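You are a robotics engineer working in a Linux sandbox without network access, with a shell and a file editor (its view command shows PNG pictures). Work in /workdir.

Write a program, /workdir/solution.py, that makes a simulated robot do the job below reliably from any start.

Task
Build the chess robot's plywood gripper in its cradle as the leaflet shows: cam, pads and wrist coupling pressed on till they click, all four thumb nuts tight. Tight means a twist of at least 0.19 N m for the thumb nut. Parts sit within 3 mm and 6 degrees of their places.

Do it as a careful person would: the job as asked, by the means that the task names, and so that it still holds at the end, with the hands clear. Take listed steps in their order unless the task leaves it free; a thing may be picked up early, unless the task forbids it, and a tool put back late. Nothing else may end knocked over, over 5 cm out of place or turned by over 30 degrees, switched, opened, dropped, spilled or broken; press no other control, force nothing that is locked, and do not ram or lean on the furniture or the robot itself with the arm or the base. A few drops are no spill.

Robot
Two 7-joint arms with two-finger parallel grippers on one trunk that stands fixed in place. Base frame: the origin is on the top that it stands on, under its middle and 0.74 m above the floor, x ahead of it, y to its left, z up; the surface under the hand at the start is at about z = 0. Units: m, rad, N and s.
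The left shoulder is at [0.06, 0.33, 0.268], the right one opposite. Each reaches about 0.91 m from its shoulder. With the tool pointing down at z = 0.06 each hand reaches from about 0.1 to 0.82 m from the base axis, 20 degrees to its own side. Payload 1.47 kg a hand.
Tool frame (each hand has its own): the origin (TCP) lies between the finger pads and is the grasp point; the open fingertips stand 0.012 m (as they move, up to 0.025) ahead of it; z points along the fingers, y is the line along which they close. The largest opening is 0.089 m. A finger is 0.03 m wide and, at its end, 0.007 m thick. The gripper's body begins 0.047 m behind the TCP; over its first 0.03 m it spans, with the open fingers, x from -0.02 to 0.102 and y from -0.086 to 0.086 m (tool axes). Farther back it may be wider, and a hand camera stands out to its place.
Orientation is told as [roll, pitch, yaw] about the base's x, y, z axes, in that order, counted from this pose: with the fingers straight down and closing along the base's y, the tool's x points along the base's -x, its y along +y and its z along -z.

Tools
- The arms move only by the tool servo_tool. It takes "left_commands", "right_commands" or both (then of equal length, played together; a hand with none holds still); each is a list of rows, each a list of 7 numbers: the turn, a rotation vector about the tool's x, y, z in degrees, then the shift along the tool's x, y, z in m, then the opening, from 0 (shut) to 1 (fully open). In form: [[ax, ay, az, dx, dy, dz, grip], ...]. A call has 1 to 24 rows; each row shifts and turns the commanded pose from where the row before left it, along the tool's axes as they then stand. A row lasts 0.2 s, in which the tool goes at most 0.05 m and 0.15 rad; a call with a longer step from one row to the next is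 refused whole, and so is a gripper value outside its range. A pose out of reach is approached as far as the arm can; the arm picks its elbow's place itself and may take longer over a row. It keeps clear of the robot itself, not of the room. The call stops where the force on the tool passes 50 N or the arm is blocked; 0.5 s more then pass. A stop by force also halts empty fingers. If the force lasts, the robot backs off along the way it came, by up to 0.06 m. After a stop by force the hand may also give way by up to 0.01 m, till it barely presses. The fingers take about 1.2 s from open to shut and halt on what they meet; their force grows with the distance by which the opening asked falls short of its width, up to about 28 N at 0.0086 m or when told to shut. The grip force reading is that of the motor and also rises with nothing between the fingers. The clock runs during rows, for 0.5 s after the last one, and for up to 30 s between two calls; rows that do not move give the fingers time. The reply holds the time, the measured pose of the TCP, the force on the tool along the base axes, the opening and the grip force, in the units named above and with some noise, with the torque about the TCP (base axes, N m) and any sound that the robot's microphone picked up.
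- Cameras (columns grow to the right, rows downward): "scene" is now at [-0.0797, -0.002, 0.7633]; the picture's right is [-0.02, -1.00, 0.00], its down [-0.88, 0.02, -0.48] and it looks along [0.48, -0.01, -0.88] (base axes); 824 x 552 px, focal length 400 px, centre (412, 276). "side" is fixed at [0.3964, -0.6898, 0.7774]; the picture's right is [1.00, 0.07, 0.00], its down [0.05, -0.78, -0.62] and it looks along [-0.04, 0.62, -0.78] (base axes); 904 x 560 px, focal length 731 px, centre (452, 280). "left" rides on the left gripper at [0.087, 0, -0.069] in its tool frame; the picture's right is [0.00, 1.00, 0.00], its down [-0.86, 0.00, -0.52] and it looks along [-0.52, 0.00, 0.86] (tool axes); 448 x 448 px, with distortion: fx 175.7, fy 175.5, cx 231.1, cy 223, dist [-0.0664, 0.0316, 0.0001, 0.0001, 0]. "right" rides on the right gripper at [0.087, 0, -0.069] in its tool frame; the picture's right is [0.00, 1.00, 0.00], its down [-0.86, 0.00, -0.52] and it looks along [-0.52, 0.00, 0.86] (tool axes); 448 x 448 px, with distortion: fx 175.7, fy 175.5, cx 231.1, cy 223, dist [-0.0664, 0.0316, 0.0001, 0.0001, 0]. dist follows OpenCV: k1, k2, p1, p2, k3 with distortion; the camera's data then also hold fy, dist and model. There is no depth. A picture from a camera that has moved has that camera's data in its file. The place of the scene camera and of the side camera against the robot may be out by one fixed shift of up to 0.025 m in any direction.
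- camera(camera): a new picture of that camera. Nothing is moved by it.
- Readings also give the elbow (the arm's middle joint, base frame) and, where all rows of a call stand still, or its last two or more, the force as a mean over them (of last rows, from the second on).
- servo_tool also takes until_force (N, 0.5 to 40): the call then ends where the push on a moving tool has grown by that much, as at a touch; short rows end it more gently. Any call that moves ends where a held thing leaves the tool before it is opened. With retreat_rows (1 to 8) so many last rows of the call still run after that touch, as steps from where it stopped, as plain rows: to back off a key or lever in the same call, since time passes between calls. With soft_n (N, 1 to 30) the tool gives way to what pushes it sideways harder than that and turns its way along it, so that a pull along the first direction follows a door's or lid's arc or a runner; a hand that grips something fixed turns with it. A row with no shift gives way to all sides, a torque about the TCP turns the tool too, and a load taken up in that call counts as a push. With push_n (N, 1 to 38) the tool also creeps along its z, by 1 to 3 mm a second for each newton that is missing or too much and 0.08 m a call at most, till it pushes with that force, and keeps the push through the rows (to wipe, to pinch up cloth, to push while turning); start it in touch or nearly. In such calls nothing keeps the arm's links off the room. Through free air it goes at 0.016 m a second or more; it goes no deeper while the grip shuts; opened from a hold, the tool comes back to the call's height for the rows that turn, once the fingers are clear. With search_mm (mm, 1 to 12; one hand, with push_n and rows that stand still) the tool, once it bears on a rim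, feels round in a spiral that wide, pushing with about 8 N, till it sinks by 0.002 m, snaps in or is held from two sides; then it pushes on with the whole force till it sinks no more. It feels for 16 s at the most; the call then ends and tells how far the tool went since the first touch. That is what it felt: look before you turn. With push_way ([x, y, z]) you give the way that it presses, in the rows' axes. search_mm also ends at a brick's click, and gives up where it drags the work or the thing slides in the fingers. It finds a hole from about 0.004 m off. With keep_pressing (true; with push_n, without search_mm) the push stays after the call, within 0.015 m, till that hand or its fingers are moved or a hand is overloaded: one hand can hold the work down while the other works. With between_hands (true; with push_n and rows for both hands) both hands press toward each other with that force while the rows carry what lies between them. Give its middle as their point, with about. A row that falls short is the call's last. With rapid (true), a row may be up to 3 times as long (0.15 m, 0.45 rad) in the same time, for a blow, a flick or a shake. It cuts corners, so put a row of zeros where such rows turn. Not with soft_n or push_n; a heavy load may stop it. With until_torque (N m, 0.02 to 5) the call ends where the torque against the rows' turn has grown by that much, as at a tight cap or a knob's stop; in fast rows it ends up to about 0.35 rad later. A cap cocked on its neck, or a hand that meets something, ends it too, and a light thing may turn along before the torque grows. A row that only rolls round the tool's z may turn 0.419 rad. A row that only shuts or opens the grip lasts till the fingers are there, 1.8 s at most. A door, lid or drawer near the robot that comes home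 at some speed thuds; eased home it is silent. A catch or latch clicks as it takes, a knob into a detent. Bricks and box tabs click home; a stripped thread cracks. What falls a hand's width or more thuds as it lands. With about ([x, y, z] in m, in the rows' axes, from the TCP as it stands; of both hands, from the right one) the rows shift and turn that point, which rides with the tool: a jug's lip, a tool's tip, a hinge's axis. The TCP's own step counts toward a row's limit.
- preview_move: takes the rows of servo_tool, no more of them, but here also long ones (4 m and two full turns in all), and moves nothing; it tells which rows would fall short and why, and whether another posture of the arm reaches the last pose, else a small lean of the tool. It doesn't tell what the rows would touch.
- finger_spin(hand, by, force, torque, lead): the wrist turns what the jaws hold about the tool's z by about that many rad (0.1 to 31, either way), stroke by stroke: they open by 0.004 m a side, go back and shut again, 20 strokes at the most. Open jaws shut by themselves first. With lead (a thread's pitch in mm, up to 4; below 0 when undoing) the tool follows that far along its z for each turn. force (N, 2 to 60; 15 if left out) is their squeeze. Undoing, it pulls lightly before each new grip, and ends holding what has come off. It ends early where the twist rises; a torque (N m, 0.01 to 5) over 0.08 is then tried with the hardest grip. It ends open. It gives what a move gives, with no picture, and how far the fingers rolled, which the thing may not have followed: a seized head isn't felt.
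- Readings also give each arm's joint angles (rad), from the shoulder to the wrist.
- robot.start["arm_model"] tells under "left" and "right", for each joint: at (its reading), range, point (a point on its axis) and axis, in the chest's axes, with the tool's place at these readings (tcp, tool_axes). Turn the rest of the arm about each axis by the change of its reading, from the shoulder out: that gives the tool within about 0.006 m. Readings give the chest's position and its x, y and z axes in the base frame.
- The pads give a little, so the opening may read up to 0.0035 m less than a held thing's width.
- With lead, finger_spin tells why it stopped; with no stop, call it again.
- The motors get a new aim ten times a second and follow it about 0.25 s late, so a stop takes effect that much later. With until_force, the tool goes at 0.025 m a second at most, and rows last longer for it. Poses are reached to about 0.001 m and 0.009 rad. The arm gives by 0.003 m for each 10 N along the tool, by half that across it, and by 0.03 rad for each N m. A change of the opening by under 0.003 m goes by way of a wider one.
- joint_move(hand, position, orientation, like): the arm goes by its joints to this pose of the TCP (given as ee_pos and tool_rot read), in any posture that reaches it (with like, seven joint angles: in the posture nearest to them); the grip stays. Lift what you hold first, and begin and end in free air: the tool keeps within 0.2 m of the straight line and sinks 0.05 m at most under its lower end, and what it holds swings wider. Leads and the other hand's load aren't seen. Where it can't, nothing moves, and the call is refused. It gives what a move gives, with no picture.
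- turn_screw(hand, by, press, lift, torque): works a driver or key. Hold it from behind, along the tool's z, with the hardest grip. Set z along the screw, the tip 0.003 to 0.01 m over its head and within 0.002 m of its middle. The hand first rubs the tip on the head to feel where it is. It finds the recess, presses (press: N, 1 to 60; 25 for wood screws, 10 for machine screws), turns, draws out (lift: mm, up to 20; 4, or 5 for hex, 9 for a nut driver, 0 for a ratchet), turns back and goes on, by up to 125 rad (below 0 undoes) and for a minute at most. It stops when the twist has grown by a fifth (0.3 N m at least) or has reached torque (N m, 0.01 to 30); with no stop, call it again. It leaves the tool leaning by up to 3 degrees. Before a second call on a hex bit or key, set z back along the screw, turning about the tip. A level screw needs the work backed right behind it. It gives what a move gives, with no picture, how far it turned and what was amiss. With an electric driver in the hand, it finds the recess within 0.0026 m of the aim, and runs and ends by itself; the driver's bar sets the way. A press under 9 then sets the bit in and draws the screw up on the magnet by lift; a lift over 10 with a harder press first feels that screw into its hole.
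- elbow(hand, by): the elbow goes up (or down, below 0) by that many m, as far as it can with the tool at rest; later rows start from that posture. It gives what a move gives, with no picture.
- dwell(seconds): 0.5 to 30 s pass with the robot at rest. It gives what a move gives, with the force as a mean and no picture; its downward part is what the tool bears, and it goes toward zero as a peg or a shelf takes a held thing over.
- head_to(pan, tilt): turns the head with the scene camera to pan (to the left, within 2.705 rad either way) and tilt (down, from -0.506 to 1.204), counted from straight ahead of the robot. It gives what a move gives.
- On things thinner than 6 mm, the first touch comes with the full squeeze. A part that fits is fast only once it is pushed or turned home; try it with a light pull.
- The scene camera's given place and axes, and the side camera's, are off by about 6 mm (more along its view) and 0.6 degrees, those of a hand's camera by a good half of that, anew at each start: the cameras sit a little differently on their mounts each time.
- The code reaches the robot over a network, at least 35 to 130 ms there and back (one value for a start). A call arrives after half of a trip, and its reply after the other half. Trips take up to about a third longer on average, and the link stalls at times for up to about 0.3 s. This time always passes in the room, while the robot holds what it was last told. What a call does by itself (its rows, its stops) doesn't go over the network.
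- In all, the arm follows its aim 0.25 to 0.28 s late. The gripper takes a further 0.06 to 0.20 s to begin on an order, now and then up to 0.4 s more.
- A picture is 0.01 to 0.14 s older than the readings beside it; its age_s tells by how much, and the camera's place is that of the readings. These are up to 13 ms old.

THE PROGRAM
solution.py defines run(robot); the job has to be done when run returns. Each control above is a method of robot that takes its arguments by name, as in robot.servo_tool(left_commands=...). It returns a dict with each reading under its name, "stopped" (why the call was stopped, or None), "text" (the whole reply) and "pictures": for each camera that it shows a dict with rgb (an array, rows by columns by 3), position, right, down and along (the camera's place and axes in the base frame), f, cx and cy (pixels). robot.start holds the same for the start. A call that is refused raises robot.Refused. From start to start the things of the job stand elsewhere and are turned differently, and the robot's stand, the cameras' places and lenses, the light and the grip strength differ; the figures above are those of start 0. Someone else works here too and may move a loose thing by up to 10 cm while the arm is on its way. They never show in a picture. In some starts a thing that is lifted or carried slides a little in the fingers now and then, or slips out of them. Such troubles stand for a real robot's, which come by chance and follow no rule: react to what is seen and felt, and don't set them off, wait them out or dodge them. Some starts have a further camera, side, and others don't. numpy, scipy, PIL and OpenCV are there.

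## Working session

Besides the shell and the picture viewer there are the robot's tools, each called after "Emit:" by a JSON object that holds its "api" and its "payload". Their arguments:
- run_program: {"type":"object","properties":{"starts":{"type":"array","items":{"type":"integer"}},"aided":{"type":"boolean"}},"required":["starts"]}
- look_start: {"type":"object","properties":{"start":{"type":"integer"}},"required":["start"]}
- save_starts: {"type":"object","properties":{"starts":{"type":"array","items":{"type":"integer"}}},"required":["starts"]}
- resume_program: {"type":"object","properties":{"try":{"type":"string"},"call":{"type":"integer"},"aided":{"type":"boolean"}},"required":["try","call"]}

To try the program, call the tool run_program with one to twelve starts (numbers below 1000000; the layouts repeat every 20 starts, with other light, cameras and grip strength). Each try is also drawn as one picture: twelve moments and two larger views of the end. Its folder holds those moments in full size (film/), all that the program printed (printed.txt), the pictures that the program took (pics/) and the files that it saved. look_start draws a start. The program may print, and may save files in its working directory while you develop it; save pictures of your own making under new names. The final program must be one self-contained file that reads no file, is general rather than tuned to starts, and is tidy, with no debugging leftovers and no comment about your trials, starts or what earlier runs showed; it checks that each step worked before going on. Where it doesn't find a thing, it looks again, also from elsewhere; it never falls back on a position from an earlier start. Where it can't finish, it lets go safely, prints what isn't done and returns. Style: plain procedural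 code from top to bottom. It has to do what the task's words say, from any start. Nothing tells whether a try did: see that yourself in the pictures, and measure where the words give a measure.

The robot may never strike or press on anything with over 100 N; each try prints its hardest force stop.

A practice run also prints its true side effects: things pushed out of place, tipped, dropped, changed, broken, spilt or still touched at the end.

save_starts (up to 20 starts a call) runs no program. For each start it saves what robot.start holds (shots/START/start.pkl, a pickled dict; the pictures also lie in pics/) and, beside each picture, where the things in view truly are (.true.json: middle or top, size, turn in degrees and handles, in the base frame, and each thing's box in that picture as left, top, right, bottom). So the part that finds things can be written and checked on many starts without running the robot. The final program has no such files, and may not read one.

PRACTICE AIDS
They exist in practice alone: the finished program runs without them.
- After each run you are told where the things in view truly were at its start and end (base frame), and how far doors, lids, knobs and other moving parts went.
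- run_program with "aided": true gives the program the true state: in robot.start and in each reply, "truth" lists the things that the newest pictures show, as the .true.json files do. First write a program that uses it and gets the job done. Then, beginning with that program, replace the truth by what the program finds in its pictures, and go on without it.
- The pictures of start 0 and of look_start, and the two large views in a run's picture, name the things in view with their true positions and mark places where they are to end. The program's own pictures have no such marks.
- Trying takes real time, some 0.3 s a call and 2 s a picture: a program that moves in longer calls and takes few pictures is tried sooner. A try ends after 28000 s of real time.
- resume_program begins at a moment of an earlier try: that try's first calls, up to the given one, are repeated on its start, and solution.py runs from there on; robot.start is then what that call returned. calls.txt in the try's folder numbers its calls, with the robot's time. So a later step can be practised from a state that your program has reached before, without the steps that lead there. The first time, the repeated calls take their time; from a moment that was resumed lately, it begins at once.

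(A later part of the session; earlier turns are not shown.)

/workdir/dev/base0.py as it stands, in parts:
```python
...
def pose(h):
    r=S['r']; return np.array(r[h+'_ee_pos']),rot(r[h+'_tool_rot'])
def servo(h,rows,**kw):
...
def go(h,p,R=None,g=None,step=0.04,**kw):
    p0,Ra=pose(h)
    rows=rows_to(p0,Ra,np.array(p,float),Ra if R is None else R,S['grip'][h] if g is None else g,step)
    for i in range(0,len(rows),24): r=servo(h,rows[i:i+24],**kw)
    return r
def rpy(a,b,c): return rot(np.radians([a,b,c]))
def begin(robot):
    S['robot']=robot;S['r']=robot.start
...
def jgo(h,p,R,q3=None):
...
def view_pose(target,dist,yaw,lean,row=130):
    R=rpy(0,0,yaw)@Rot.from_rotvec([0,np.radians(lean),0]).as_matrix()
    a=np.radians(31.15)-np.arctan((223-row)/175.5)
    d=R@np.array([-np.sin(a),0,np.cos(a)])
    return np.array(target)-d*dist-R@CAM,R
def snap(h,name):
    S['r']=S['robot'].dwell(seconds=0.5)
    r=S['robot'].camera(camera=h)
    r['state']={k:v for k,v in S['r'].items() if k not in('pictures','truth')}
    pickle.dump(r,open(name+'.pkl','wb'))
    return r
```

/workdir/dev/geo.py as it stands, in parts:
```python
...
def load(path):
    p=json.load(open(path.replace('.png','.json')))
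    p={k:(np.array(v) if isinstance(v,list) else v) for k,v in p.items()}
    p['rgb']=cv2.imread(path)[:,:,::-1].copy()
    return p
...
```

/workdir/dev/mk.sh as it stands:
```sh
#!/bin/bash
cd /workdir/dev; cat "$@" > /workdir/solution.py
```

View /tmp/m.png

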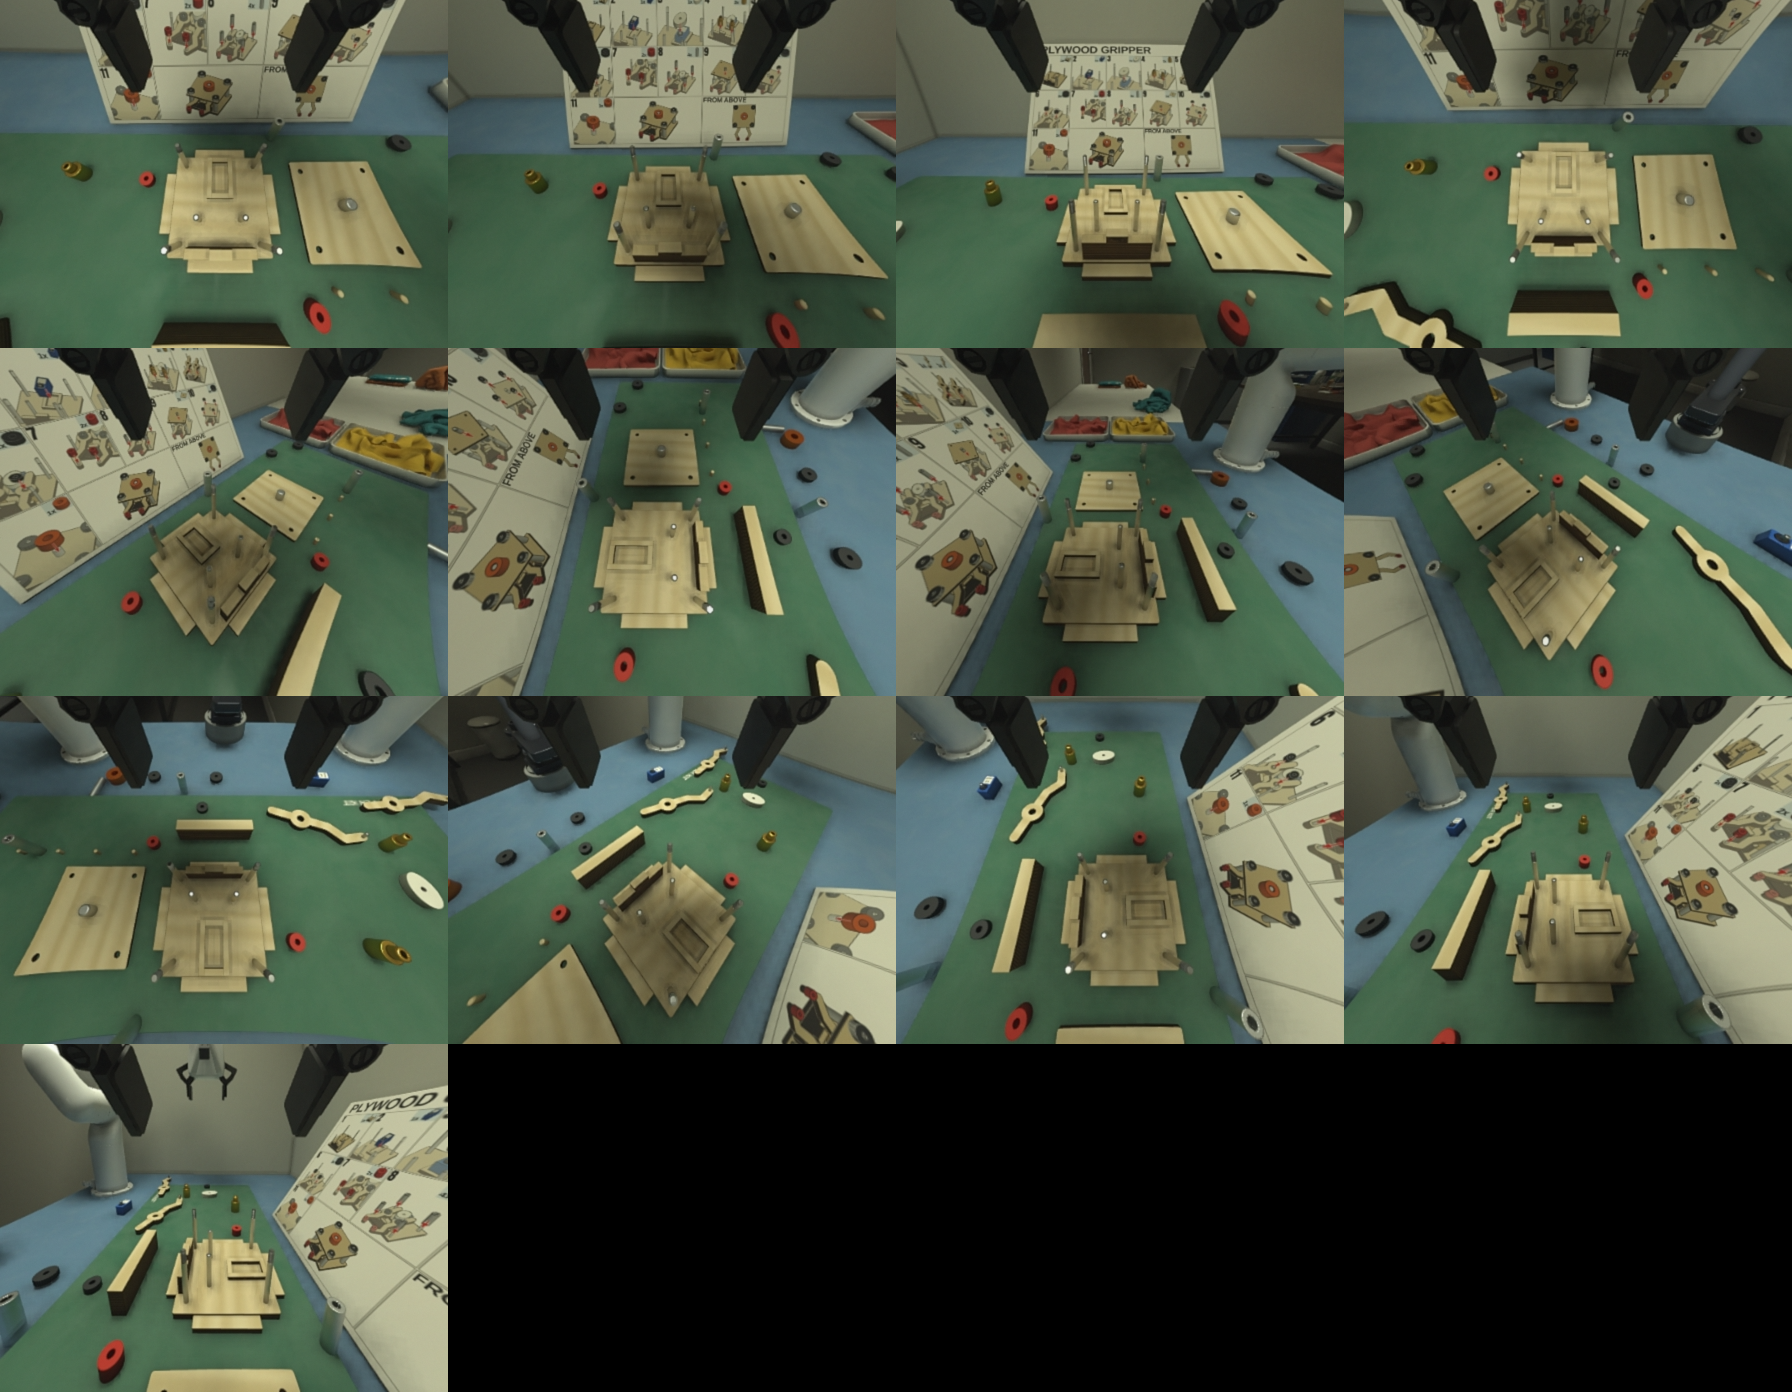

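```bash
cd /workdir/dev
cat > cal0.py <<'EOF'
import numpy as np,cv2,pickle,glob
from scipy.spatial.transform import Rotation as Rot
from scipy.optimize import least_squares
def loadv(fs,h='right'):
    return [pickle.load(open(f,'rb'))['pictures'][h] for f in fs]
def cam(p,m):
    R=np.stack([p['right'],p['down'],p['along']],1); u,_,vt=np.linalg.svd(R);R=u@vt
    return p['position']+R@m[:3],R@Rot.from_rotvec(m[3:]).as_matrix()
def proj(p,m,X):
    o,R=cam(p,m);c=(X-o)@R;z=np.maximum(c[...,2],1e-3);x=c[...,0]/z;y=c[...,1]/z;r=x*x+y*y
    k1,k2,p1,p2,k3=p['dist'];g=1+k1*r+k2*r*r
    return np.stack([p['f']*(x*g+2*p1*x*y+p2*(r+2*x*x))+p['cx'],p['fy']*(y*g+p1*(r+2*y*y)+2*p2*x*y)+p['cy']],-1)
def rect(p,m,o,ex,ey,n1,n2,s):
    i,j=np.mgrid[:n1,:n2];X=np.array(o)+s*(i[...,None]*np.array(ex)+j[...,None]*np.array(ey))
    uv=proj(p,m,X).astype(np.float32)
    return cv2.remap(p['rgb'],uv[...,0],uv[...,1],cv2.INTER_CUBIC),uv
if __name__=='__main__':
    V=loadv(sorted(glob.glob('../runs/003_start0/cr*.pkl')))
    m=np.zeros(6)
    X=np.array([[0.416+a*0.047,-0.181+b*0.047,0.021] for a in(-1,1) for b in(-1,1)]+[[0.448,0.072,0.028],[0.321,-0.117,0.028]])
    for rad in (9,7,5):
        obs=[]
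        for k,p in enumerate(V):
            for j,x in enumerate(X):
                im,uv=rect(p,m,x-[0.012,0.012,0],[1,0,0],[0,1,0],97,97,0.00025)
                if uv.min()<3 or uv.max()>440 or uv[...,1].max()>255 or np.linalg.norm(x-p['position'])>0.33: continue
                g=im[...,0].astype(float)
                if j<4:
                    t=cv2.GaussianBlur(g,(0,0),8)
                    t[:20]=t[-20:]=999;t[:,:20]=t[:,-20:]=999
                    c=np.unravel_index(t.argmin(),t.shape)
                    i,jj=np.mgrid[:97,:97];d=np.hypot(i-c[0],jj-c[1])
                    bg=np.median(g[(d>20)&(d<26)]);w=np.clip((0.8*bg-g)/(0.3*bg),0,1)*(d<23)
                else:
                    w=np.clip((g-0.85*np.percentile(g,85))/10,0,1)*(g>1.8*im[...,1]);i,jj=np.mgrid[:97,:97]
                    continue
                if w.sum()<100: continue
                q=x-[0.012,0.012,0]+0.00025*np.array([(w*i).sum()/w.sum(),(w*jj).sum()/w.sum(),0])
                obs.append((k,j,proj(p,m,q)))
        def res(v): return np.concatenate([proj(V[k],v[:6],v[6:].reshape(-1,3)[j])-u for k,j,u in obs]+[v[:3]*20,v[3:6]*10])
        s=least_squares(res,np.r_[m,X[:4].ravel()],loss='soft_l1',f_scale=0.2,x_scale=1e-3);m=s.x[:6];X[:4]=s.x[6:].reshape(-1,3)
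        print(len(obs),np.median(np.abs(s.fun)),m.round(4),X[:4].round(4).tolist())
    np.save('m003.npy',m)
    for z,n in ((0.022,'a'),):
        pass
EOF
python3 cal0.py
```

```text
26 0.07655695419369124 [ 0.0019  0.0013  0.0007 -0.0031 -0.002  -0.0042] [[0.3716, -0.2275, 0.0195], [0.3707, -0.137, 0.0191], [0.4621, -0.2273, 0.0189], [0.4613, -0.1363, 0.0193]]
26 0.07567426882138761 [ 0.0019  0.0013  0.0007 -0.003  -0.002  -0.0042] [[0.3716, -0.2275, 0.0195], [0.3707, -0.137, 0.0191], [0.4621, -0.2273, 0.0189], [0.4613, -0.1363, 0.0193]]
26 0.07576392132358478 [ 0.0019  0.0013  0.0007 -0.003  -0.002  -0.0042] [[0.3716, -0.2275, 0.0195], [0.3707, -0.137, 0.0191], [0.4621, -0.2273, 0.0189], [0.4613, -0.1363, 0.0193]]
```

```bash
cd /workdir/dev; cat > t1.py <<'EOF'
from cal0 import *
V=loadv(sorted(glob.glob('../runs/003_start0/cr*.pkl')));m=np.load('m003.npy')
def z(k,x0,y0,w,h,s):
    a=np.rot90(V[k]['rgb'],2)[100+y0:100+y0+h,x0:x0+w,::-1]
    return cv2.resize(a,None,fx=s,fy=s,interpolation=cv2.INTER_CUBIC)
cv2.imwrite('/tmp/m.png',np.hstack([z(2,145,140,150,160,5),z(12,95,150,200,160,5)]))
EOF
python3 t1.py
```

```text
(no output)
```

View /tmp/m.png

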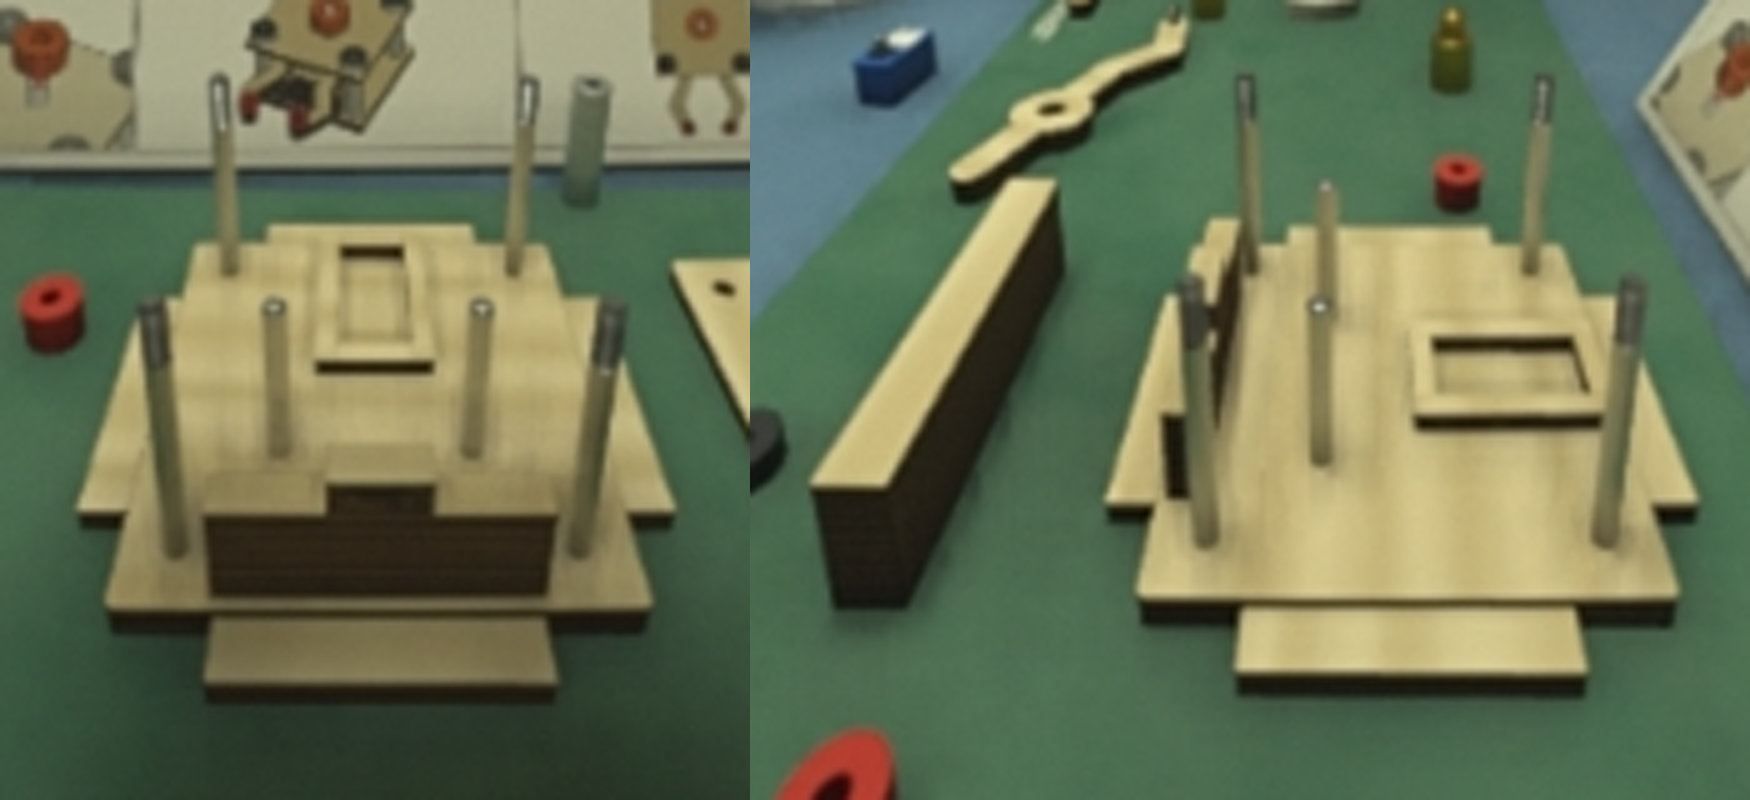

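```bash
cd /workdir/dev; cat > t1.py <<'EOF'
from cal0 import *
V=loadv(sorted(glob.glob('../runs/003_start0/cr*.pkl')));m=np.load('m003.npy')
def A(u,v): return V[2],np.array([447-(145+(u+.5)/5-.5),447-(240+(v+.5)/5-.5)])
def B(u,v): return V[12],np.array([447-(95+(u-750+.5)/5-.5),447-(250+(v+.5)/5-.5)])
def T(n,*o,z=None):
    f=lambda x:np.concatenate([proj(p,m,x)-u for p,u in o]+([[(x[2]-z)*1e4]] if z is not None else []))
    s=least_squares(f,[0.4,-0.02,0.03]);print(n,(s.x*1000).round(1),np.abs(s.fun).max().round(2))
T('stud --',A(610,303),B(1190,280));T('stud +-',A(529,79),B(1632,280));T('stud -+',A(152,303),B(1245,78));T('stud ++',A(219,79),B(1544,78))
T('thread lo',A(605,368),B(1196,345))
T('pin -',A(482,307),B(1319,306));T('pin +',A(274,307),B(1326,186))
T('base --',A(653,603),B(1137,597));T('base +-',A(545,244),B(1679,597));T('base ++',A(196,244),B(1562,245))
T('po --',A(433,360),B(1413,415));T('po -+',A(316,360),B(1411,322));T('pi --',A(411,346),B(1433,396));T('pi +-',A(403,246),B(1592,396));T('pi -+',A(339,346),B(1430,337))
T('blk',A(676,510),B(1235,673));T('blk',A(600,298),B(1588,673));T('blk front',A(557,684),B(1105,506))
T('wall',A(557,515),B(1162,413));T('wall foot',A(548,595),z=0.02);T('wall foot',A(209,595),z=0.02)
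for z in(0.045,0.046,0.047):T('wall back',A(549,472),z=z)
T('anv foot',B(833,606),z=0.014);T('anv foot',B(908,606),z=0.014);T('anv foot',B(1064,272),z=0.014)
for z in(0.042,0.045,0.048): T('anv top',B(812,486),z=z);T('anv top',B(1057,180),z=z)
for z in(0.05,0.053,0.056):T('wall mid',A(435,485),z=z);T('wall mid',A(327,485),z=z);T('wall mid',A(433,446),z=z)
EOF
python3 t1.py
```

```text
stud -- [376.3 -68.9  92.1] 0.11
stud +- [466.7 -69.4  92.5] 0.16
stud -+ [376.8  21.4  91.6] 0.12
stud ++ [467.3  21.1  91.7] 0.1
thread lo [376.4 -69.3  75.7] 0.33
pin - [401.6 -48.2  68.1] 0.05
pin + [4.017e+02 2.000e-01 6.810e+01] 0.11
base -- [364.  -82.4  22.3] 0.02
base +- [479.5 -82.5  22.7] 0.03
base ++ [480.7  34.4  21.8] 0.23
po -- [425.3 -40.3  27.7] 0.01
po -+ [426.3  -7.9  27.3] 0.4
pi -- [430.7 -34.5  27.6] 0.18
pi +- [472.9 -34.5  27.5] 0.07
pi -+ [431.3 -14.1  27.5] 0.47
blk [386.5 -95.3  20.2] 0.1
blk [456.8 -95.3  20.4] 0.11
blk front [350.8 -59.3  19.2] 0.06
wall [365.6 -59.7  47.5] 0.35
wall foot [367.3 -60.8  20. ] 0.0
wall foot [367.4  12.7  20. ] 0.0
wall back [377.1 -60.9  45. ] 0.0
wall back [376.3 -60.7  46. ] 0.0
wall back [375.5 -60.4  47. ] 0.0
anv foot [296.  -78.8  14. ] 0.0
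anv foot [312.4 -78.8  14. ] 0.0
anv foot [312.3  29.4  14. ] 0.0
anv top [292.9 -74.4  42. ] 0.0
anv top [308.7  40.9  42. ] 0.0
anv top [294.9 -77.   45. ] 0.0
anv top [310.4  36.4  45. ] 0.0
anv top [296.9 -79.5  48. ] 0.0
anv top [312.2  31.9  48. ] 0.0
wall mid [370.3 -35.4  50. ] 0.0
wall mid [370.3 -13.   50. ] 0.0
wall mid [379.6 -35.7  50. ] 0.0
wall mid [368. -35.  53.] 0.0
wall mid [368.  -13.1  53. ] 0.0
wall mid [377.1 -35.4  53. ] 0.0
wall mid [365.6 -34.7  56. ] 0.0
wall mid [365.6 -13.1  56. ] 0.0
wall mid [374.6 -35.1  56. ] 0.0
```

```bash
cd /workdir/dev
cat > e3.py <<'EOF'
def run(robot):
    begin(robot)
    jgo('right',[0.42,-0.3,0.25],rpy(0,0,-90))
    k=0
    for name,t,yaws in [('servo',[0.177,0.181,0.02],(90,180)),('finger',[0.289,0.14,0.02],(70,160,250)),('bush',[0.455,0.165,0.03],(30,120)),('cam',[0.39,0.254,0.02],(30,120)),('collar',[0.379,0.325,0.02],(60,150)),('fingerb',[0.243,0.318,0.02],(90,200))]:
        for yaw in yaws:
            for lean,row,dist in ((5,110,0.115),(-25,170,0.135)):
                p,R=view_pose(t,dist,yaw,lean,row=row)
                if p[2]<0.075: p[2]=0.075
                if jgo('left',p+[0,0,0.04],R):
                    go('left',p); snap('left','L%02d_%s'%(k,name))
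                    go('left',p+[0,0,0.05])
                k+=1
    jgo('left',[0.4,0.3,0.25],rpy(0,0,90))
    for name,t,yaws in [('coup',[0.17,-0.225,0.015],(-90,-180)),('nut',[0.165,-0.15,0.01],(-180,-270)),('spacer',[0.334,-0.295,0.04],(-90,-200)),('pad',[0.321,-0.117,0.02],(-270,-200)),('cover',[0.416,-0.181,0.02],(-20,-270))]:
        for yaw in yaws:
            for lean,row,dist in ((5,110,0.115),(-25,170,0.135)):
                p,R=view_pose(t,dist,yaw,lean,row=row)
                if p[2]<0.085: p[2]=0.085
                if jgo('right',p+[0,0,0.05],R):
                    go('right',p); snap('right','R%02d_%s'%(k,name))
                    go('right',p+[0,0,0.06])
                k+=1
EOF
./mk.sh base0.py e3.py
```

```text
(no output)
```

Emit:
{"api": "run_program", "payload": {"starts": [0]}}

```text
start 0: the program ran to its end; ended at 221 s after 204 calls; force stops 0; side effects: none; picture: runs/004_start0/film.png
truly, at the start (base frame, m): servo motor middle [0.177, 0.181, 0.017], turned -5.0 degrees; pivot bush middle [0.325, 0.248, 0.033], turned 126.0 degrees; plywood finger middle [0.289, 0.14, 0.026], turned 160.0 degrees; collar middle [0.253, -0.046, 0.019], turned -85.0 degrees; pivot bush middle [0.455, 0.165, 0.033], turned -146.0 degrees; plywood finger middle [0.243, 0.318, 0.026], turned -174.0 degrees; collar middle [0.379, 0.325, 0.019], turned 1.0 degrees; spacer middle [0.516, -0.103, 0.039], turned 42.0 degrees; spacer middle [0.196, -0.26, 0.006], turned -96.0 degrees; spacer middle [0.334, -0.295, 0.039], turned 91.0 degrees; spacer middle [0.204, -0.084, 0.025], turned -119.0 degrees; cover plate middle [0.416, -0.181, 0.026], turned -179.0 degrees; oval cam middle [0.39, 0.254, 0.02], turned -80.0 degrees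; grip pad middle [0.448, 0.072, 0.021], turned -114.0 degrees; grip pad middle [0.321, -0.117, 0.021], turned 136.0 degrees; thumb nut middle [0.474, -0.379, 0.021], turned -131.0 degrees
truly, at the end (base frame, m): servo motor middle [0.177, 0.181, 0.017], turned -5.0 degrees; pivot bush middle [0.325, 0.248, 0.033], turned 126.0 degrees; plywood finger middle [0.289, 0.14, 0.026], turned 160.0 degrees; collar middle [0.253, -0.046, 0.019], turned -85.0 degrees; pivot bush middle [0.493, 0.084, 0.033], turned -146.0 degrees; plywood finger middle [0.243, 0.318, 0.026], turned -174.0 degrees; collar middle [0.379, 0.325, 0.019], turned 1.0 degrees; spacer middle [0.516, -0.103, 0.039], turned 42.0 degrees; spacer middle [0.196, -0.26, 0.006], turned -96.0 degrees; spacer middle [0.334, -0.295, 0.039], turned 91.0 degrees; spacer middle [0.204, -0.084, 0.025], turned -119.0 degrees; cover plate middle [0.416, -0.181, 0.026], turned -179.0 degrees; oval cam middle [0.39, 0.254, 0.02], turned -80.0 degrees; grip pad middle [0.448, 0.072, 0.021], turned -114.0 degrees; grip pad middle [0.321, -0.117, 0.021], turned 136.0 degrees; thumb nut middle [0.474, -0.379, 0.021], turned -131.0 degrees
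refused it found no way there; nothing moved
refused it found no way there; nothing moved
refused it found no way there; nothing moved
refused it found no way there; nothing moved
refused it found no way there; nothing moved
refused it found no way there; nothing moved
refused it found no way there; nothing moved
```

```bash
cd /workdir/dev; cat > t2.py <<'EOF'
from cal0 import *
import sys
T=dict(servo=[0.177,0.181,0.02],finger=[0.289,0.14,0.02],bush=[0.455,0.165,0.03],cam=[0.39,0.254,0.02],collar=[0.379,0.325,0.02],fingerb=[0.243,0.318,0.02],coup=[0.17,-0.225,0.015],nut=[0.165,-0.15,0.01],spacer=[0.334,-0.295,0.04],pad=[0.321,-0.117,0.02],cover=[0.416,-0.181,0.02])
ims=[]
for f in sorted(glob.glob('../runs/004_start0/*.pkl')):
    n=f.split('/')[-1][:-4];kind=n.split('_')[1]
    if kind.startswith('finger'): continue
    p=list(pickle.load(open(f,'rb'))['pictures'].values())[0]
    u=proj(p,np.zeros(6),np.array(T[kind]))
    a=cv2.warpAffine(p['rgb'],np.array([[-2.5,0,110+2.5*u[0]],[0,-2.5,110+2.5*u[1]]]),(220,220),flags=cv2.INTER_CUBIC)[:,:,::-1]
    a=(255*(a/255)**0.7).astype(np.uint8).copy();cv2.putText(a,n,(2,12),0,0.4,(255,255,255));ims.append(a)
while len(ims)%8: ims.append(ims[0]*0)
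cv2.imwrite('/tmp/m.png',np.vstack([np.hstack(ims[i:i+8]) for i in range(0,len(ims),8)]))
EOF
python3 t2.py
```

```text
(no output)
```

View /tmp/m.png

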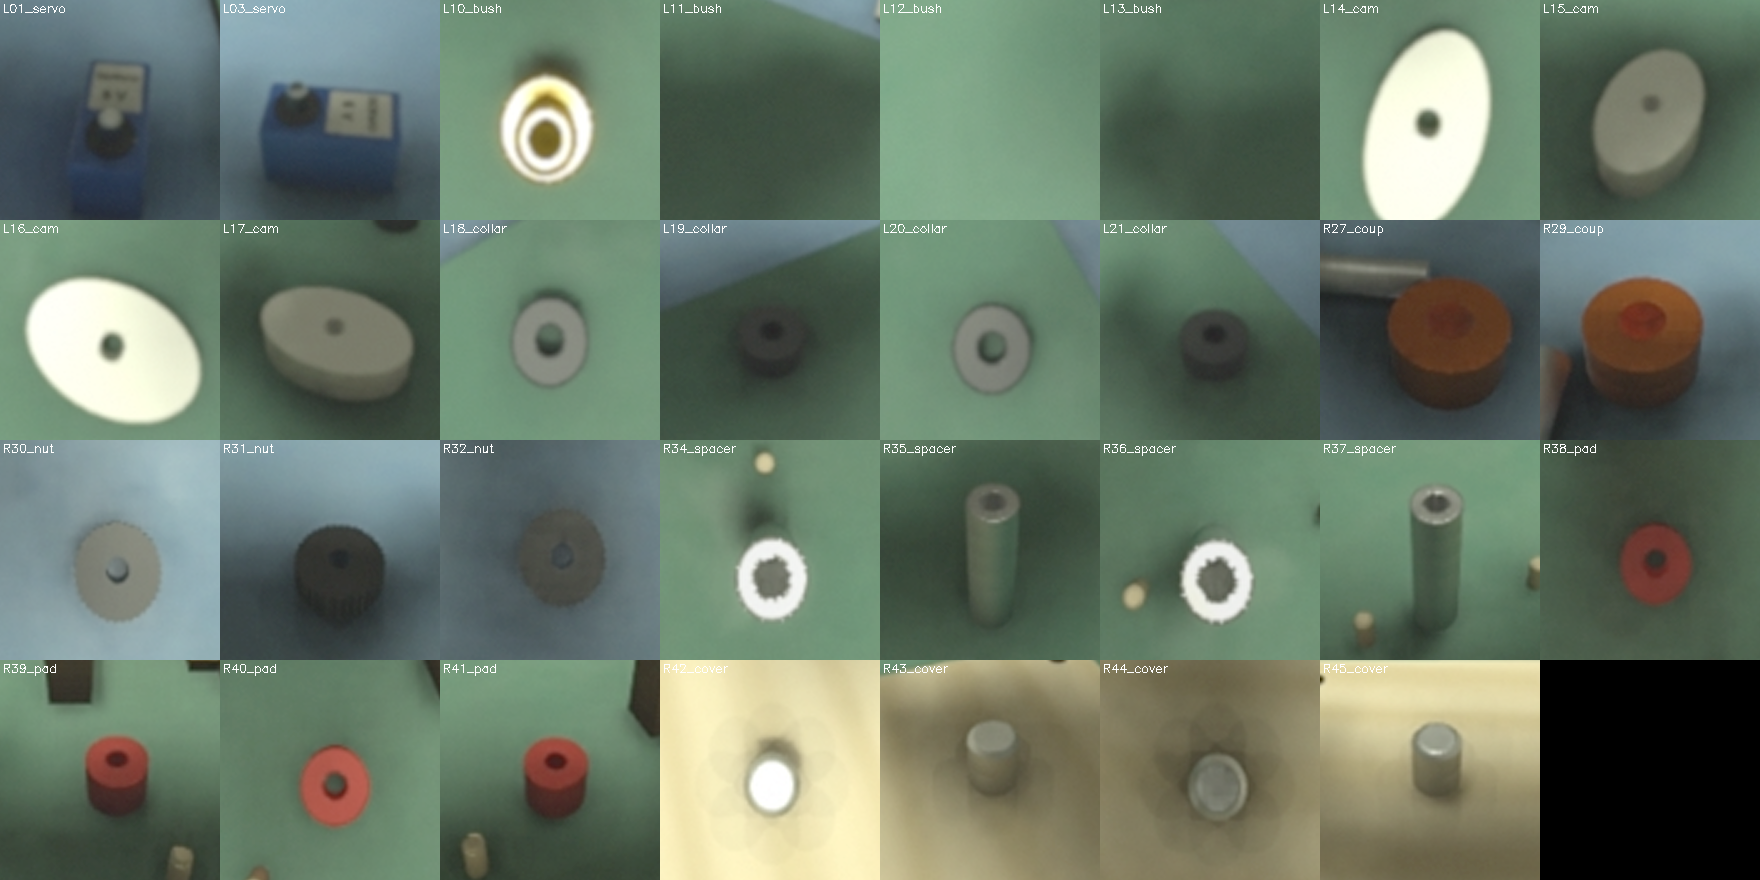

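```bash
cd /workdir/dev
cat > p0_head.py <<'EOF'
"""Builds the plywood gripper in its cradle, in the leaflet's order.

The hand cameras are calibrated on the base plate.  Every part is found by fitting its edges in
several pictures, stood upright if need be, measured again in the fingers, set on under force
control and looked at afterwards.  Lengths are in metres unless they are multiplied by MM.
"""
import cv2
import numpy as np
from scipy import ndimage
from scipy.spatial.transform import Rotation

MM = 0.001
UP = np.array([0.0, 0.0, 1.0])
HANDS = ("left", "right")


# ---------------------------------------------------------------- poses (4 x 4 matrices)

def frame(position=(0, 0, 0), axes=None):
    pose = np.eye(4)
    pose[:3, 3] = position
    if axes is not None:
        pose[:3, :3] = axes
    return pose


def turn(vector):
    return cv2.Rodrigues(np.asarray(vector, float))[0]


def spin(angle):
    return turn(UP * angle)


def turn_of(axes):
    return Rotation.from_matrix(axes).as_rotvec()


def inverse(pose):
    return frame(-pose[:3, :3].T @ pose[:3, 3], pose[:3, :3].T)


def apply(pose, points):
    return np.asarray(points) @ pose[:3, :3].T + pose[:3, 3]


def shifted(pose, shift):
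    return frame(pose[:3, 3] + shift, pose[:3, :3])


def raised(pose, height):
    return shifted(pose, UP * height)


def unit(vectors):
    return vectors / np.maximum(np.linalg.norm(vectors, axis=-1, keepdims=True), 1e-12)


def wrap(angle):
    return (angle + np.pi) % (2 * np.pi) - np.pi


def heading(vector):
    return np.arctan2(vector[1], vector[0])


def tilt_of(pose):
    return np.arccos(np.clip(pose[2, 2], -1, 1))


def aligning(source, target):
    """The shortest turn that takes one unit vector to another."""
    axis = np.cross(source, target)
    if np.linalg.norm(axis) < 1e-9:
        axis = np.cross(source, [0.6, 0.8, 0.0])
    return turn(unit(axis) * np.arccos(np.clip(source @ target, -1, 1)))


def gap_xy(first, second):
    return np.linalg.norm(first[:2, 3] - second[:2, 3])


EOF
cat > p1_shape.py <<'EOF'
# ---------------------------------------------------------------- shapes: unions of convex prisms

def prism(outline, low, high, smooth=False):
    """A convex upright prism from sizes in mm; a smooth one has no upright edges."""
    outline = np.array(outline, float) * MM
    along = np.roll(outline, -1, 0) - outline
    if np.sum(outline[:, 0] * along[:, 1] - outline[:, 1] * along[:, 0]) < 0:
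        return prism(outline[::-1] / MM, low, high, smooth)
    sides = unit(np.c_[along[:, 1], -along[:, 0], np.zeros(len(along))])
    return {"outline": outline, "low": low * MM, "high": high * MM, "smooth": smooth,
            "normals": np.vstack([sides, UP, -UP]),
            "offsets": np.r_[np.sum(sides[:, :2] * outline, 1), high * MM, -low * MM],
            "middle": np.r_[outline.mean(0), (low + high) / 2 * MM],
            "radius": np.hypot(np.linalg.norm(outline - outline.mean(0), axis=1).max(), (high - low) / 2 * MM)}


def box(x0, x1, y0, y1, low, high):
    return prism([(x0, y0), (x1, y0), (x1, y1), (x0, y1)], low, high)


def oval(radius_x, radius_y, low, high, at=(0, 0)):
    angles = np.linspace(0, 2 * np.pi, 16 if radius_x < 4 else 32, endpoint=False)
    return prism(np.c_[radius_x * np.cos(angles), radius_y * np.sin(angles)] + at, low, high, True)


def disc(radius, low, high, at=(0, 0)):
    return oval(radius, radius, low, high, at)


def bar(start, end, width, low, high):
    along = unit(np.subtract(end, start))
    side = np.array([-along[1], along[0]]) * width / 2
    return prism([start - side, end - side, end + side, start + side], low, high)


def depth_outside(solids, points):
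    """Roughly how far each point lies outside the solids; below zero inside."""
    return np.min([(points @ s["normals"].T - s["offsets"]).max(-1) for s in solids], axis=0)


def solid_edges(solid, step):
    """Rows of point, direction, normals of the two faces that meet there, outline-only flag."""
    rows = []
    outline, normals = solid["outline"], solid["normals"][:-2]
    for i, (start, end) in enumerate(zip(outline, np.roll(outline, -1, 0))):
        count = max(1, round(np.linalg.norm(end - start) / step))
        along = np.r_[unit(end - start), 0]
        for share in (np.arange(count) + 0.5) / count:
            for z, face in ((solid["low"], -UP), (solid["high"], UP)):
                rows.append(np.r_[start + share * (end - start), z, along, face, normals[i], 0])
        count = max(1, round((solid["high"] - solid["low"]) / step))
        for share in (np.arange(count) + 0.5) / count:
            z = solid["low"] + share * (solid["high"] - solid["low"])
            rows.append(np.r_[start, z, UP, normals[i - 1], normals[i], solid["smooth"]])
    return np.array(rows)


def make_shape(solids, marks=(), step=2 * MM):
    """Edges and surface points of a union of solids.  Marks (holes, labels) show by their rims."""
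    edges = np.vstack([solid_edges(s, step) for s in solids])
    point, first, second = edges[:, 0:3], edges[:, 6:9], edges[:, 9:12]
    free_first = depth_outside(solids, point + 0.2 * MM * (first - second)) > 0
    free_second = depth_outside(solids, point + 0.2 * MM * (second - first)) > 0
    free_corner = depth_outside(solids, point + 0.2 * MM * (first + second)) > 0
    edges = edges[(free_first & free_second) | (free_second & ~free_corner) | (edges[:, 12] > 0) & free_corner]
    for mark in marks:
        rim = solid_edges(mark, step)
        rim = rim[np.abs(rim[:, 8]) > 0.5]
        rim[:, 9:12] = rim[:, 6:9]
        edges = np.vstack([edges, rim[np.abs(depth_outside(solids, rim[:, 0:3])) < 0.1 * MM]])
    corners = np.vstack([np.c_[s["outline"], np.full(len(s["outline"]), s[z])]
                         for s in solids for z in ("low", "high")])
    return {"solids": solids, "marks": marks, "corners": corners, "point": edges[:, 0:3], "along": edges[:, 3:6],
            "first": edges[:, 6:9], "second": edges[:, 9:12], "outline_only": edges[:, 12] > 0}


def hidden(solids, points, eye):
    """Which of the points the solids hide from the eye."""
    result = np.zeros(len(points), bool)
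    rays = eye - points
    lengths = np.sum(rays * rays, 1)
    for solid in solids:
        offset = solid["middle"] - points
        nearest = np.clip(np.sum(offset * rays, 1) / lengths, 0, 1)
        near = np.flatnonzero(np.sum((offset - nearest[:, None] * rays) ** 2, 1) < solid["radius"] ** 2)
        if len(near):
            room = solid["offsets"] - 0.3 * MM - points[near] @ solid["normals"].T
            rate = rays[near] @ solid["normals"].T + 1e-12
            enter = np.where(rate < 0, room / rate, 0).max(1)
            leave = np.where(rate > 0, room / rate, 1).min(1)
            result[near] |= np.maximum(enter, 0) < np.minimum(leave, 1)
    return result


EOF
cat > p2_fit.py <<'EOF'
# ---------------------------------------------------------------- cameras and edge fitting

MOUNT = {hand: np.zeros(6) for hand in HANDS}  # each camera's shift and turn on its mount


def make_view(hand, picture, tool, opening):
    axes = np.stack([picture["right"], picture["down"], picture["along"]], 1)
    left, _, right = np.linalg.svd(axes)
    return {"hand": hand, "told": frame(picture["position"], left @ right), "tool": tool, "opening": opening,
            "focal": np.array([picture["f"], picture["fy"]]), "centre": np.array([picture["cx"], picture["cy"]]),
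            "dist": picture["dist"], "rgb": cv2.GaussianBlur(picture["rgb"].astype(np.float32), (0, 0), 0.6)}


def camera_pose(view):
    mount = MOUNT[view["hand"]]
    return view["told"] @ frame(mount[:3], turn(mount[3:]))


def project(view, points):
    local = apply(inverse(camera_pose(view)), points)
    flat = local[..., :2] / np.maximum(local[..., 2:], 1e-3)
    square = np.minimum(np.sum(flat * flat, -1, keepdims=True), 9)
    return flat * (1 + view["dist"][0] * square + view["dist"][1] * square ** 2) * view["focal"] + view["centre"]


def sample(image, pixels):
    """The image's values at an array of fractional pixels; zero outside it."""
    flat = pixels.reshape(-1, 2).astype(np.float32)
    count = len(flat)
    grid = np.resize(flat, (count // 1024 + 1, 1024, 2))
    values = cv2.remap(image, grid, None, cv2.INTER_LINEAR).reshape((-1,) + image.shape[2:])[:count]
    return values.reshape(pixels.shape[:-1] + image.shape[2:])


def in_sight(view, points, blockers=()):
    """Which points lie in the picture, hidden neither by the gripper nor by the (solids, pose) blockers."""
    pixels = project(view, points)
    seen = np.all((pixels > 5) & (pixels < np.array(view["rgb"].shape[1::-1]) - 6), 1)
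    eye = camera_pose(view)[:3, 3]
    for solids, pose in [*gripper_blockers(view["tool"], view["opening"]), *blockers]:
        back = inverse(pose)
        seen[seen] = ~hidden(solids, apply(back, points[seen]), apply(back, eye))
    return seen


def facing_edges(shape, pose, view):
    sight = unit(apply(inverse(pose), camera_pose(view)[:3, 3]) - shape["point"])
    first, second = np.sum(sight * shape["first"], 1), np.sum(sight * shape["second"], 1)
    return np.flatnonzero(np.where(shape["outline_only"], first * second < 0, np.maximum(first, second) > 0.08))


def visible_edges(shape, pose, view, blockers=()):
    index = facing_edges(shape, pose, view)
    return index[in_sight(view, apply(pose, shape["point"][index]), [(shape["solids"], pose), *blockers])]


def edge_pixels(shape, pose, view, index):
    """Edge points in the base frame, their pixels, their normals in the picture, and their weights."""
    points = apply(pose, shape["point"][index])
    pixels = project(view, points)
    along = project(view, points + MM * shape["along"][index] @ pose[:3, :3].T) - pixels
    weight = np.minimum(np.linalg.norm(along, axis=1), 1)
    return points, pixels, unit(along)[:, ::-1] * [1, -1], weight


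def find_edges(view, pixels, normals, reach):
    """Offset along each normal to the likeliest edge within reach pixels, and its clearness (0 to 1)."""
    steps = np.arange(-np.ceil(reach) - 1, np.ceil(reach) + 1.1, 0.5)
    line = pixels[:, None] + steps[:, None] * normals[:, None]
    side = normals[:, None, ::-1] * [0.8, -0.8]
    profile = (sample(view["rgb"], line + side) + sample(view["rgb"], line - side)) / 2
    slope = np.linalg.norm(profile[:, 2:] - profile[:, :-2], axis=2)
    contrast = slope[:, 1:-1] / (2.0 + 0.035 * profile[:, 2:-2].mean(2))
    before, peak, after = slope[:, :-2], slope[:, 1:-1], slope[:, 2:]
    offsets = steps[2:-2] + 0.25 * np.clip((after - before) / np.maximum(2 * peak - before - after, 1e-6), -1, 1)
    clearness = np.where((peak >= before) & (peak > after), contrast ** 2 / (1 + contrast ** 2), 0)
    best = np.argmax(clearness * np.exp(-(offsets / reach) ** 2), 1)
    rows = np.arange(len(pixels))
    return offsets[rows, best], clearness[rows, best]


def edge_equations(shape, pose, view, index, reach):
    """Linear equations (rates, offsets, weights) in the shape's shift and turn and then in the mount's."""
    points, pixels, normals, weight = edge_pixels(shape, pose, view, index)
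    offsets, clearness = find_edges(view, pixels, normals, reach)
    moved = project(view, points + 1e-5 * np.eye(3)[:, None])
    rate = np.sum((moved - pixels) * normals, 2).T / 1e-5
    camera = camera_pose(view)
    rates = np.c_[rate, np.cross(points - pose[:3, 3], rate), -rate @ camera[:3, :3],
                  -np.cross(points - camera[:3, 3], rate) @ camera[:3, :3]]
    return rates, offsets, weight * clearness ** 2


def robust_step(rates, offsets, weights, reach, spread, so_far):
    """Least squares that ignores stray edges and keeps the whole change within about the spread."""
    step = np.zeros(rates.shape[1])
    for scale in (reach, reach / 2, reach / 3):
        weighted = rates.T * (weights / (1 + ((offsets - rates @ step) / scale) ** 2) ** 2) / reach
        step = np.linalg.solve(weighted @ rates + np.diag(1 / spread ** 2), weighted @ offsets - so_far / spread ** 2)
    return step


def agreement(shape, pose, views, blockers=(), least=12):
    """The share of the shape's visible edges that the pictures show where they should be."""
    found, total = 0.0, 0.0
    for view in views:
        index = visible_edges(shape, pose, view, blockers)
        if len(index):
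            _, pixels, normals, weight = edge_pixels(shape, pose, view, index)
            offsets, clearness = find_edges(view, pixels, normals, 1.5)
            found += np.sum(weight * clearness * np.exp(-(offsets / 0.9) ** 2))
            total += weight.sum()
    return found / max(total, least)


def fit(shape, pose, views, spread, reaches=(4, 3, 2, 1.5, 1.5), blockers=(), calibrate=False):
    """Moves a pose till the shape's edges lie on those of the pictures; spread bounds shift and turn."""
    spread = np.r_[spread, [5 * MM] * 3, [0.01] * 3] if calibrate else np.array(spread, float)
    change = np.zeros(len(spread))
    for number, reach in enumerate(reaches):
        if number % 2 == 0:
            visible = [(view, visible_edges(shape, pose, view, blockers)) for view in views]
        equations = [edge_equations(shape, pose, view, index, reach) for view, index in visible if len(index)]
        if not equations:
            break
        rates, offsets, weights = (np.concatenate(column) for column in zip(*equations))
        step = robust_step(rates[:, :len(spread)], offsets, weights, reach, spread, change)
        change += step
        pose = frame(pose[:3, 3] + step[:3], turn(step[3:6]) @ pose[:3, :3])
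        if calibrate:
            MOUNT[views[0]["hand"]] += step[6:]
    return pose


EOF
cat > devlib.py <<'EOF'
import pickle,glob,os,sys
def gripper_blockers(tool,opening): return []
for f in sorted(glob.glob('/workdir/dev/p[0-9]*.py')): exec(compile(open(f).read(),f,'exec'))
np.set_printoptions(precision=4,suppress=True,linewidth=200)
R0=np.diag([-1.,1,-1])
def loadview(f):
    r=pickle.load(open(f,'rb'));(h,p),=r['pictures'].items();s=r['state']
    v=make_view(h,p,frame(s[h+'_ee_pos'],Rotation.from_euler('xyz',s[h+'_tool_rot']).as_matrix()@R0),s[h+'_opening']);v['raw']=p['rgb'];v['truth']=r.get('truth');v['name']=os.path.basename(f)[:-4];return v
def overlay(view,items,centre=None,half=60,scale=4,gamma=0.7,blockers=()):
    c=project(view,np.array(centre if centre is not None else items[0][1][:3,3]))
    n=int(2*half*scale);A=np.array([[-scale,0,n/2+scale*c[0]],[0,-scale,n/2+scale*c[1]]],float)
    a=cv2.warpAffine(view.get('raw',view['rgb']),A,(n,n),flags=cv2.INTER_CUBIC)[:,:,::-1]
    a=np.ascontiguousarray((255*(np.clip(a,0,255)/255)**gamma).astype(np.uint8))
    for shape,pose in items:
        i=visible_edges(shape,pose,view,blockers)
        for u in project(view,apply(pose,shape['point'][i]))@A[:,:2].T+A[:,2]:
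            if np.abs(u).max()<1e4: cv2.circle(a,(int(round(u[0])),int(round(u[1]))),1 if scale>2.5 else 0,(255,0,255),-1)
    return a
def sheet(ims,cols,path='/tmp/m.png'):
    ims=list(ims)
    while len(ims)%cols: ims.append(ims[0]*0)
    cv2.imwrite(path,np.vstack([np.hstack(ims[i:i+cols]) for i in range(0,len(ims),cols)]))
def fit_params(build,par,groups,spread,reaches=(4,3,3,2,2,1.5,1.5,1.5,1.5),calibrate=False,psd=2.0):
    """groups: list of [pose, views]; fits named params + poses."""
    names=list(par);x=np.array([par[n] for n in names],float)+1e-3*np.sin(np.arange(len(names))+1);x0=x.copy();n=len(x);G=len(groups)
    sp=np.r_[[psd]*n,np.tile(spread,G),[5e-3 if calibrate else 1e-9]*3,[0.01 if calibrate else 1e-9]*3];ch=np.zeros(len(sp))
    for reach in reaches:
        sh=build(dict(zip(names,x)));D=[]
        for k in range(n):
            y=x.copy();y[k]+=1e-5;D.append((build(dict(zip(names,y)))['point']-sh['point'])/1e-5)
        D=np.array(D);J=[];O=[];W=[]
        for g,(pose,views) in enumerate(groups):
            for v in views:
                i=visible_edges(sh,pose,v)
                if not len(i): continue
                r,o,w=edge_equations(sh,pose,v,i,reach);j=np.zeros((len(i),len(sp)))
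                j[:,:n]=np.sum((D[:,i]@pose[:3,:3].T)*r[:,:3],2).T;j[:,n+6*g:n+6*g+6]=r[:,:6];j[:,-6:]=r[:,6:]
                J.append(j);O.append(o);W.append(w)
        s=robust_step(np.vstack(J),np.concatenate(O),np.concatenate(W),reach,sp,ch);ch+=s;x+=s[:n]
        for g in range(G):
            d=s[n+6*g:n+6*g+6];p=groups[g][0];groups[g][0]=frame(p[:3,3]+d[:3],turn(d[3:])@p[:3,:3])
        MOUNT[groups[0][1][0]['hand']]+=s[-6:]
    par=dict(zip(names,x));sh=build(par)
    print({k:round(float(v),2) for k,v in par.items()})
    for pose,views in groups: print('  pose',pose[:3,3]*1000,np.degrees(turn_of(pose[:3,:3])),'agree',round(agreement(sh,pose,views),3))
    return sh,par
EOF
cat > t3.py <<'EOF'
from devlib import *
V=[loadview(f) for f in sorted(glob.glob('../runs/003_start0/cr*.pkl'))]
MOUNT['right'][:]=np.load('m003.npy')
def build(p):
    g=type('P',(),p)
    s=[box(-g.w,g.w,-g.w,g.w,0,g.t)]
    s+=[disc(g.sr,g.t,g.sh,(a*g.s,b*g.s)) for a in(-1,1) for b in(-1,1)]+[disc(g.pr,g.t,g.ph,(g.px,b*g.py)) for b in(-1,1)]
    s+=[box(g.w0,g.w1,-g.wy,g.wy,g.t,g.wh),box(g.w0,g.w1,-g.cy,g.cy,g.wh,g.ch)]
    s+=[box(g.o0,g.i0,-g.oy,g.oy,g.t,g.oh),box(g.i1,g.o1,-g.oy,g.oy,g.t,g.oh),box(g.i0,g.i1,g.iy,g.oy,g.t,g.oh),box(g.i0,g.i1,-g.oy,-g.iy,g.t,g.oh)]
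    s+=[box(g.a0,g.a1,-g.ay,g.ay,0,g.ah)]
    s+=[box(g.b0,g.b1,-g.by,g.by,0,g.bh),box(-g.b1,-g.b0,-g.by,g.by,0,g.bh),box(-g.by,g.by,g.b0,g.b1,0,g.bh),box(-g.by,g.by,-g.b1,-g.b0,0,g.bh)]
    return make_shape(s,step=0.003)
par=dict(w=58,t=8,sr=3,sh=78,s=45.2,pr=3,ph=54,px=-20,py=24,w0=-56,w1=-46,wy=36,wh=34,cy=11,ch=42,o0=3.5,i0=9,i1=51,o1=56.5,oy=16.2,iy=10.3,oh=13.5,a0=-126,a1=-110,ay=55,ah=34,b0=58.6,b1=71,by=35,bh=6)
G=[[frame([0.4218,-0.024,0.014],spin(-0.005)),V]]
sh,par=fit_params(build,par,G,[.003,.003,1e-6,1e-6,1e-6,.02],calibrate=True)
print(MOUNT)
sheet([overlay(V[k],[(sh,G[0][0])],centre=[0.40,-0.024,0.04],half=110,scale=3.5) for k in (2,12)],2)
EOF
time python3 t3.py
```

```text
{'w': 57.89, 't': 8.42, 'sr': 2.94, 'sh': 76.12, 's': 44.98, 'pr': 3.1, 'ph': 54.72, 'px': -19.95, 'py': 24.05, 'w0': -55.86, 'w1': -46.94, 'wy': 35.9, 'wh': 33.94, 'cy': 10.78, 'ch': 43.02, 'o0': 3.88, 'i0': 9.4, 'i1': 50.76, 'o1': 56.23, 'oy': 16.1, 'iy': 10.68, 'oh': 13.95, 'a0': -125.02, 'a1': -108.78, 'ay': 54.93, 'ah': 34.09, 'b0': 58.59, 'b1': 70.69, 'by': 35.05, 'bh': 6.24}
  pose [421.5142 -23.8665  14.    ] [ 0.     -0.     -0.2827] agree 0.733
{'left': array([0., 0., 0., 0., 0., 0.]), 'right': array([ 0.0017,  0.0012,  0.0025, -0.0001, -0.0032, -0.0008])}
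real	0m35.054s
user	0m35.297s
sys	0m0.965s
```

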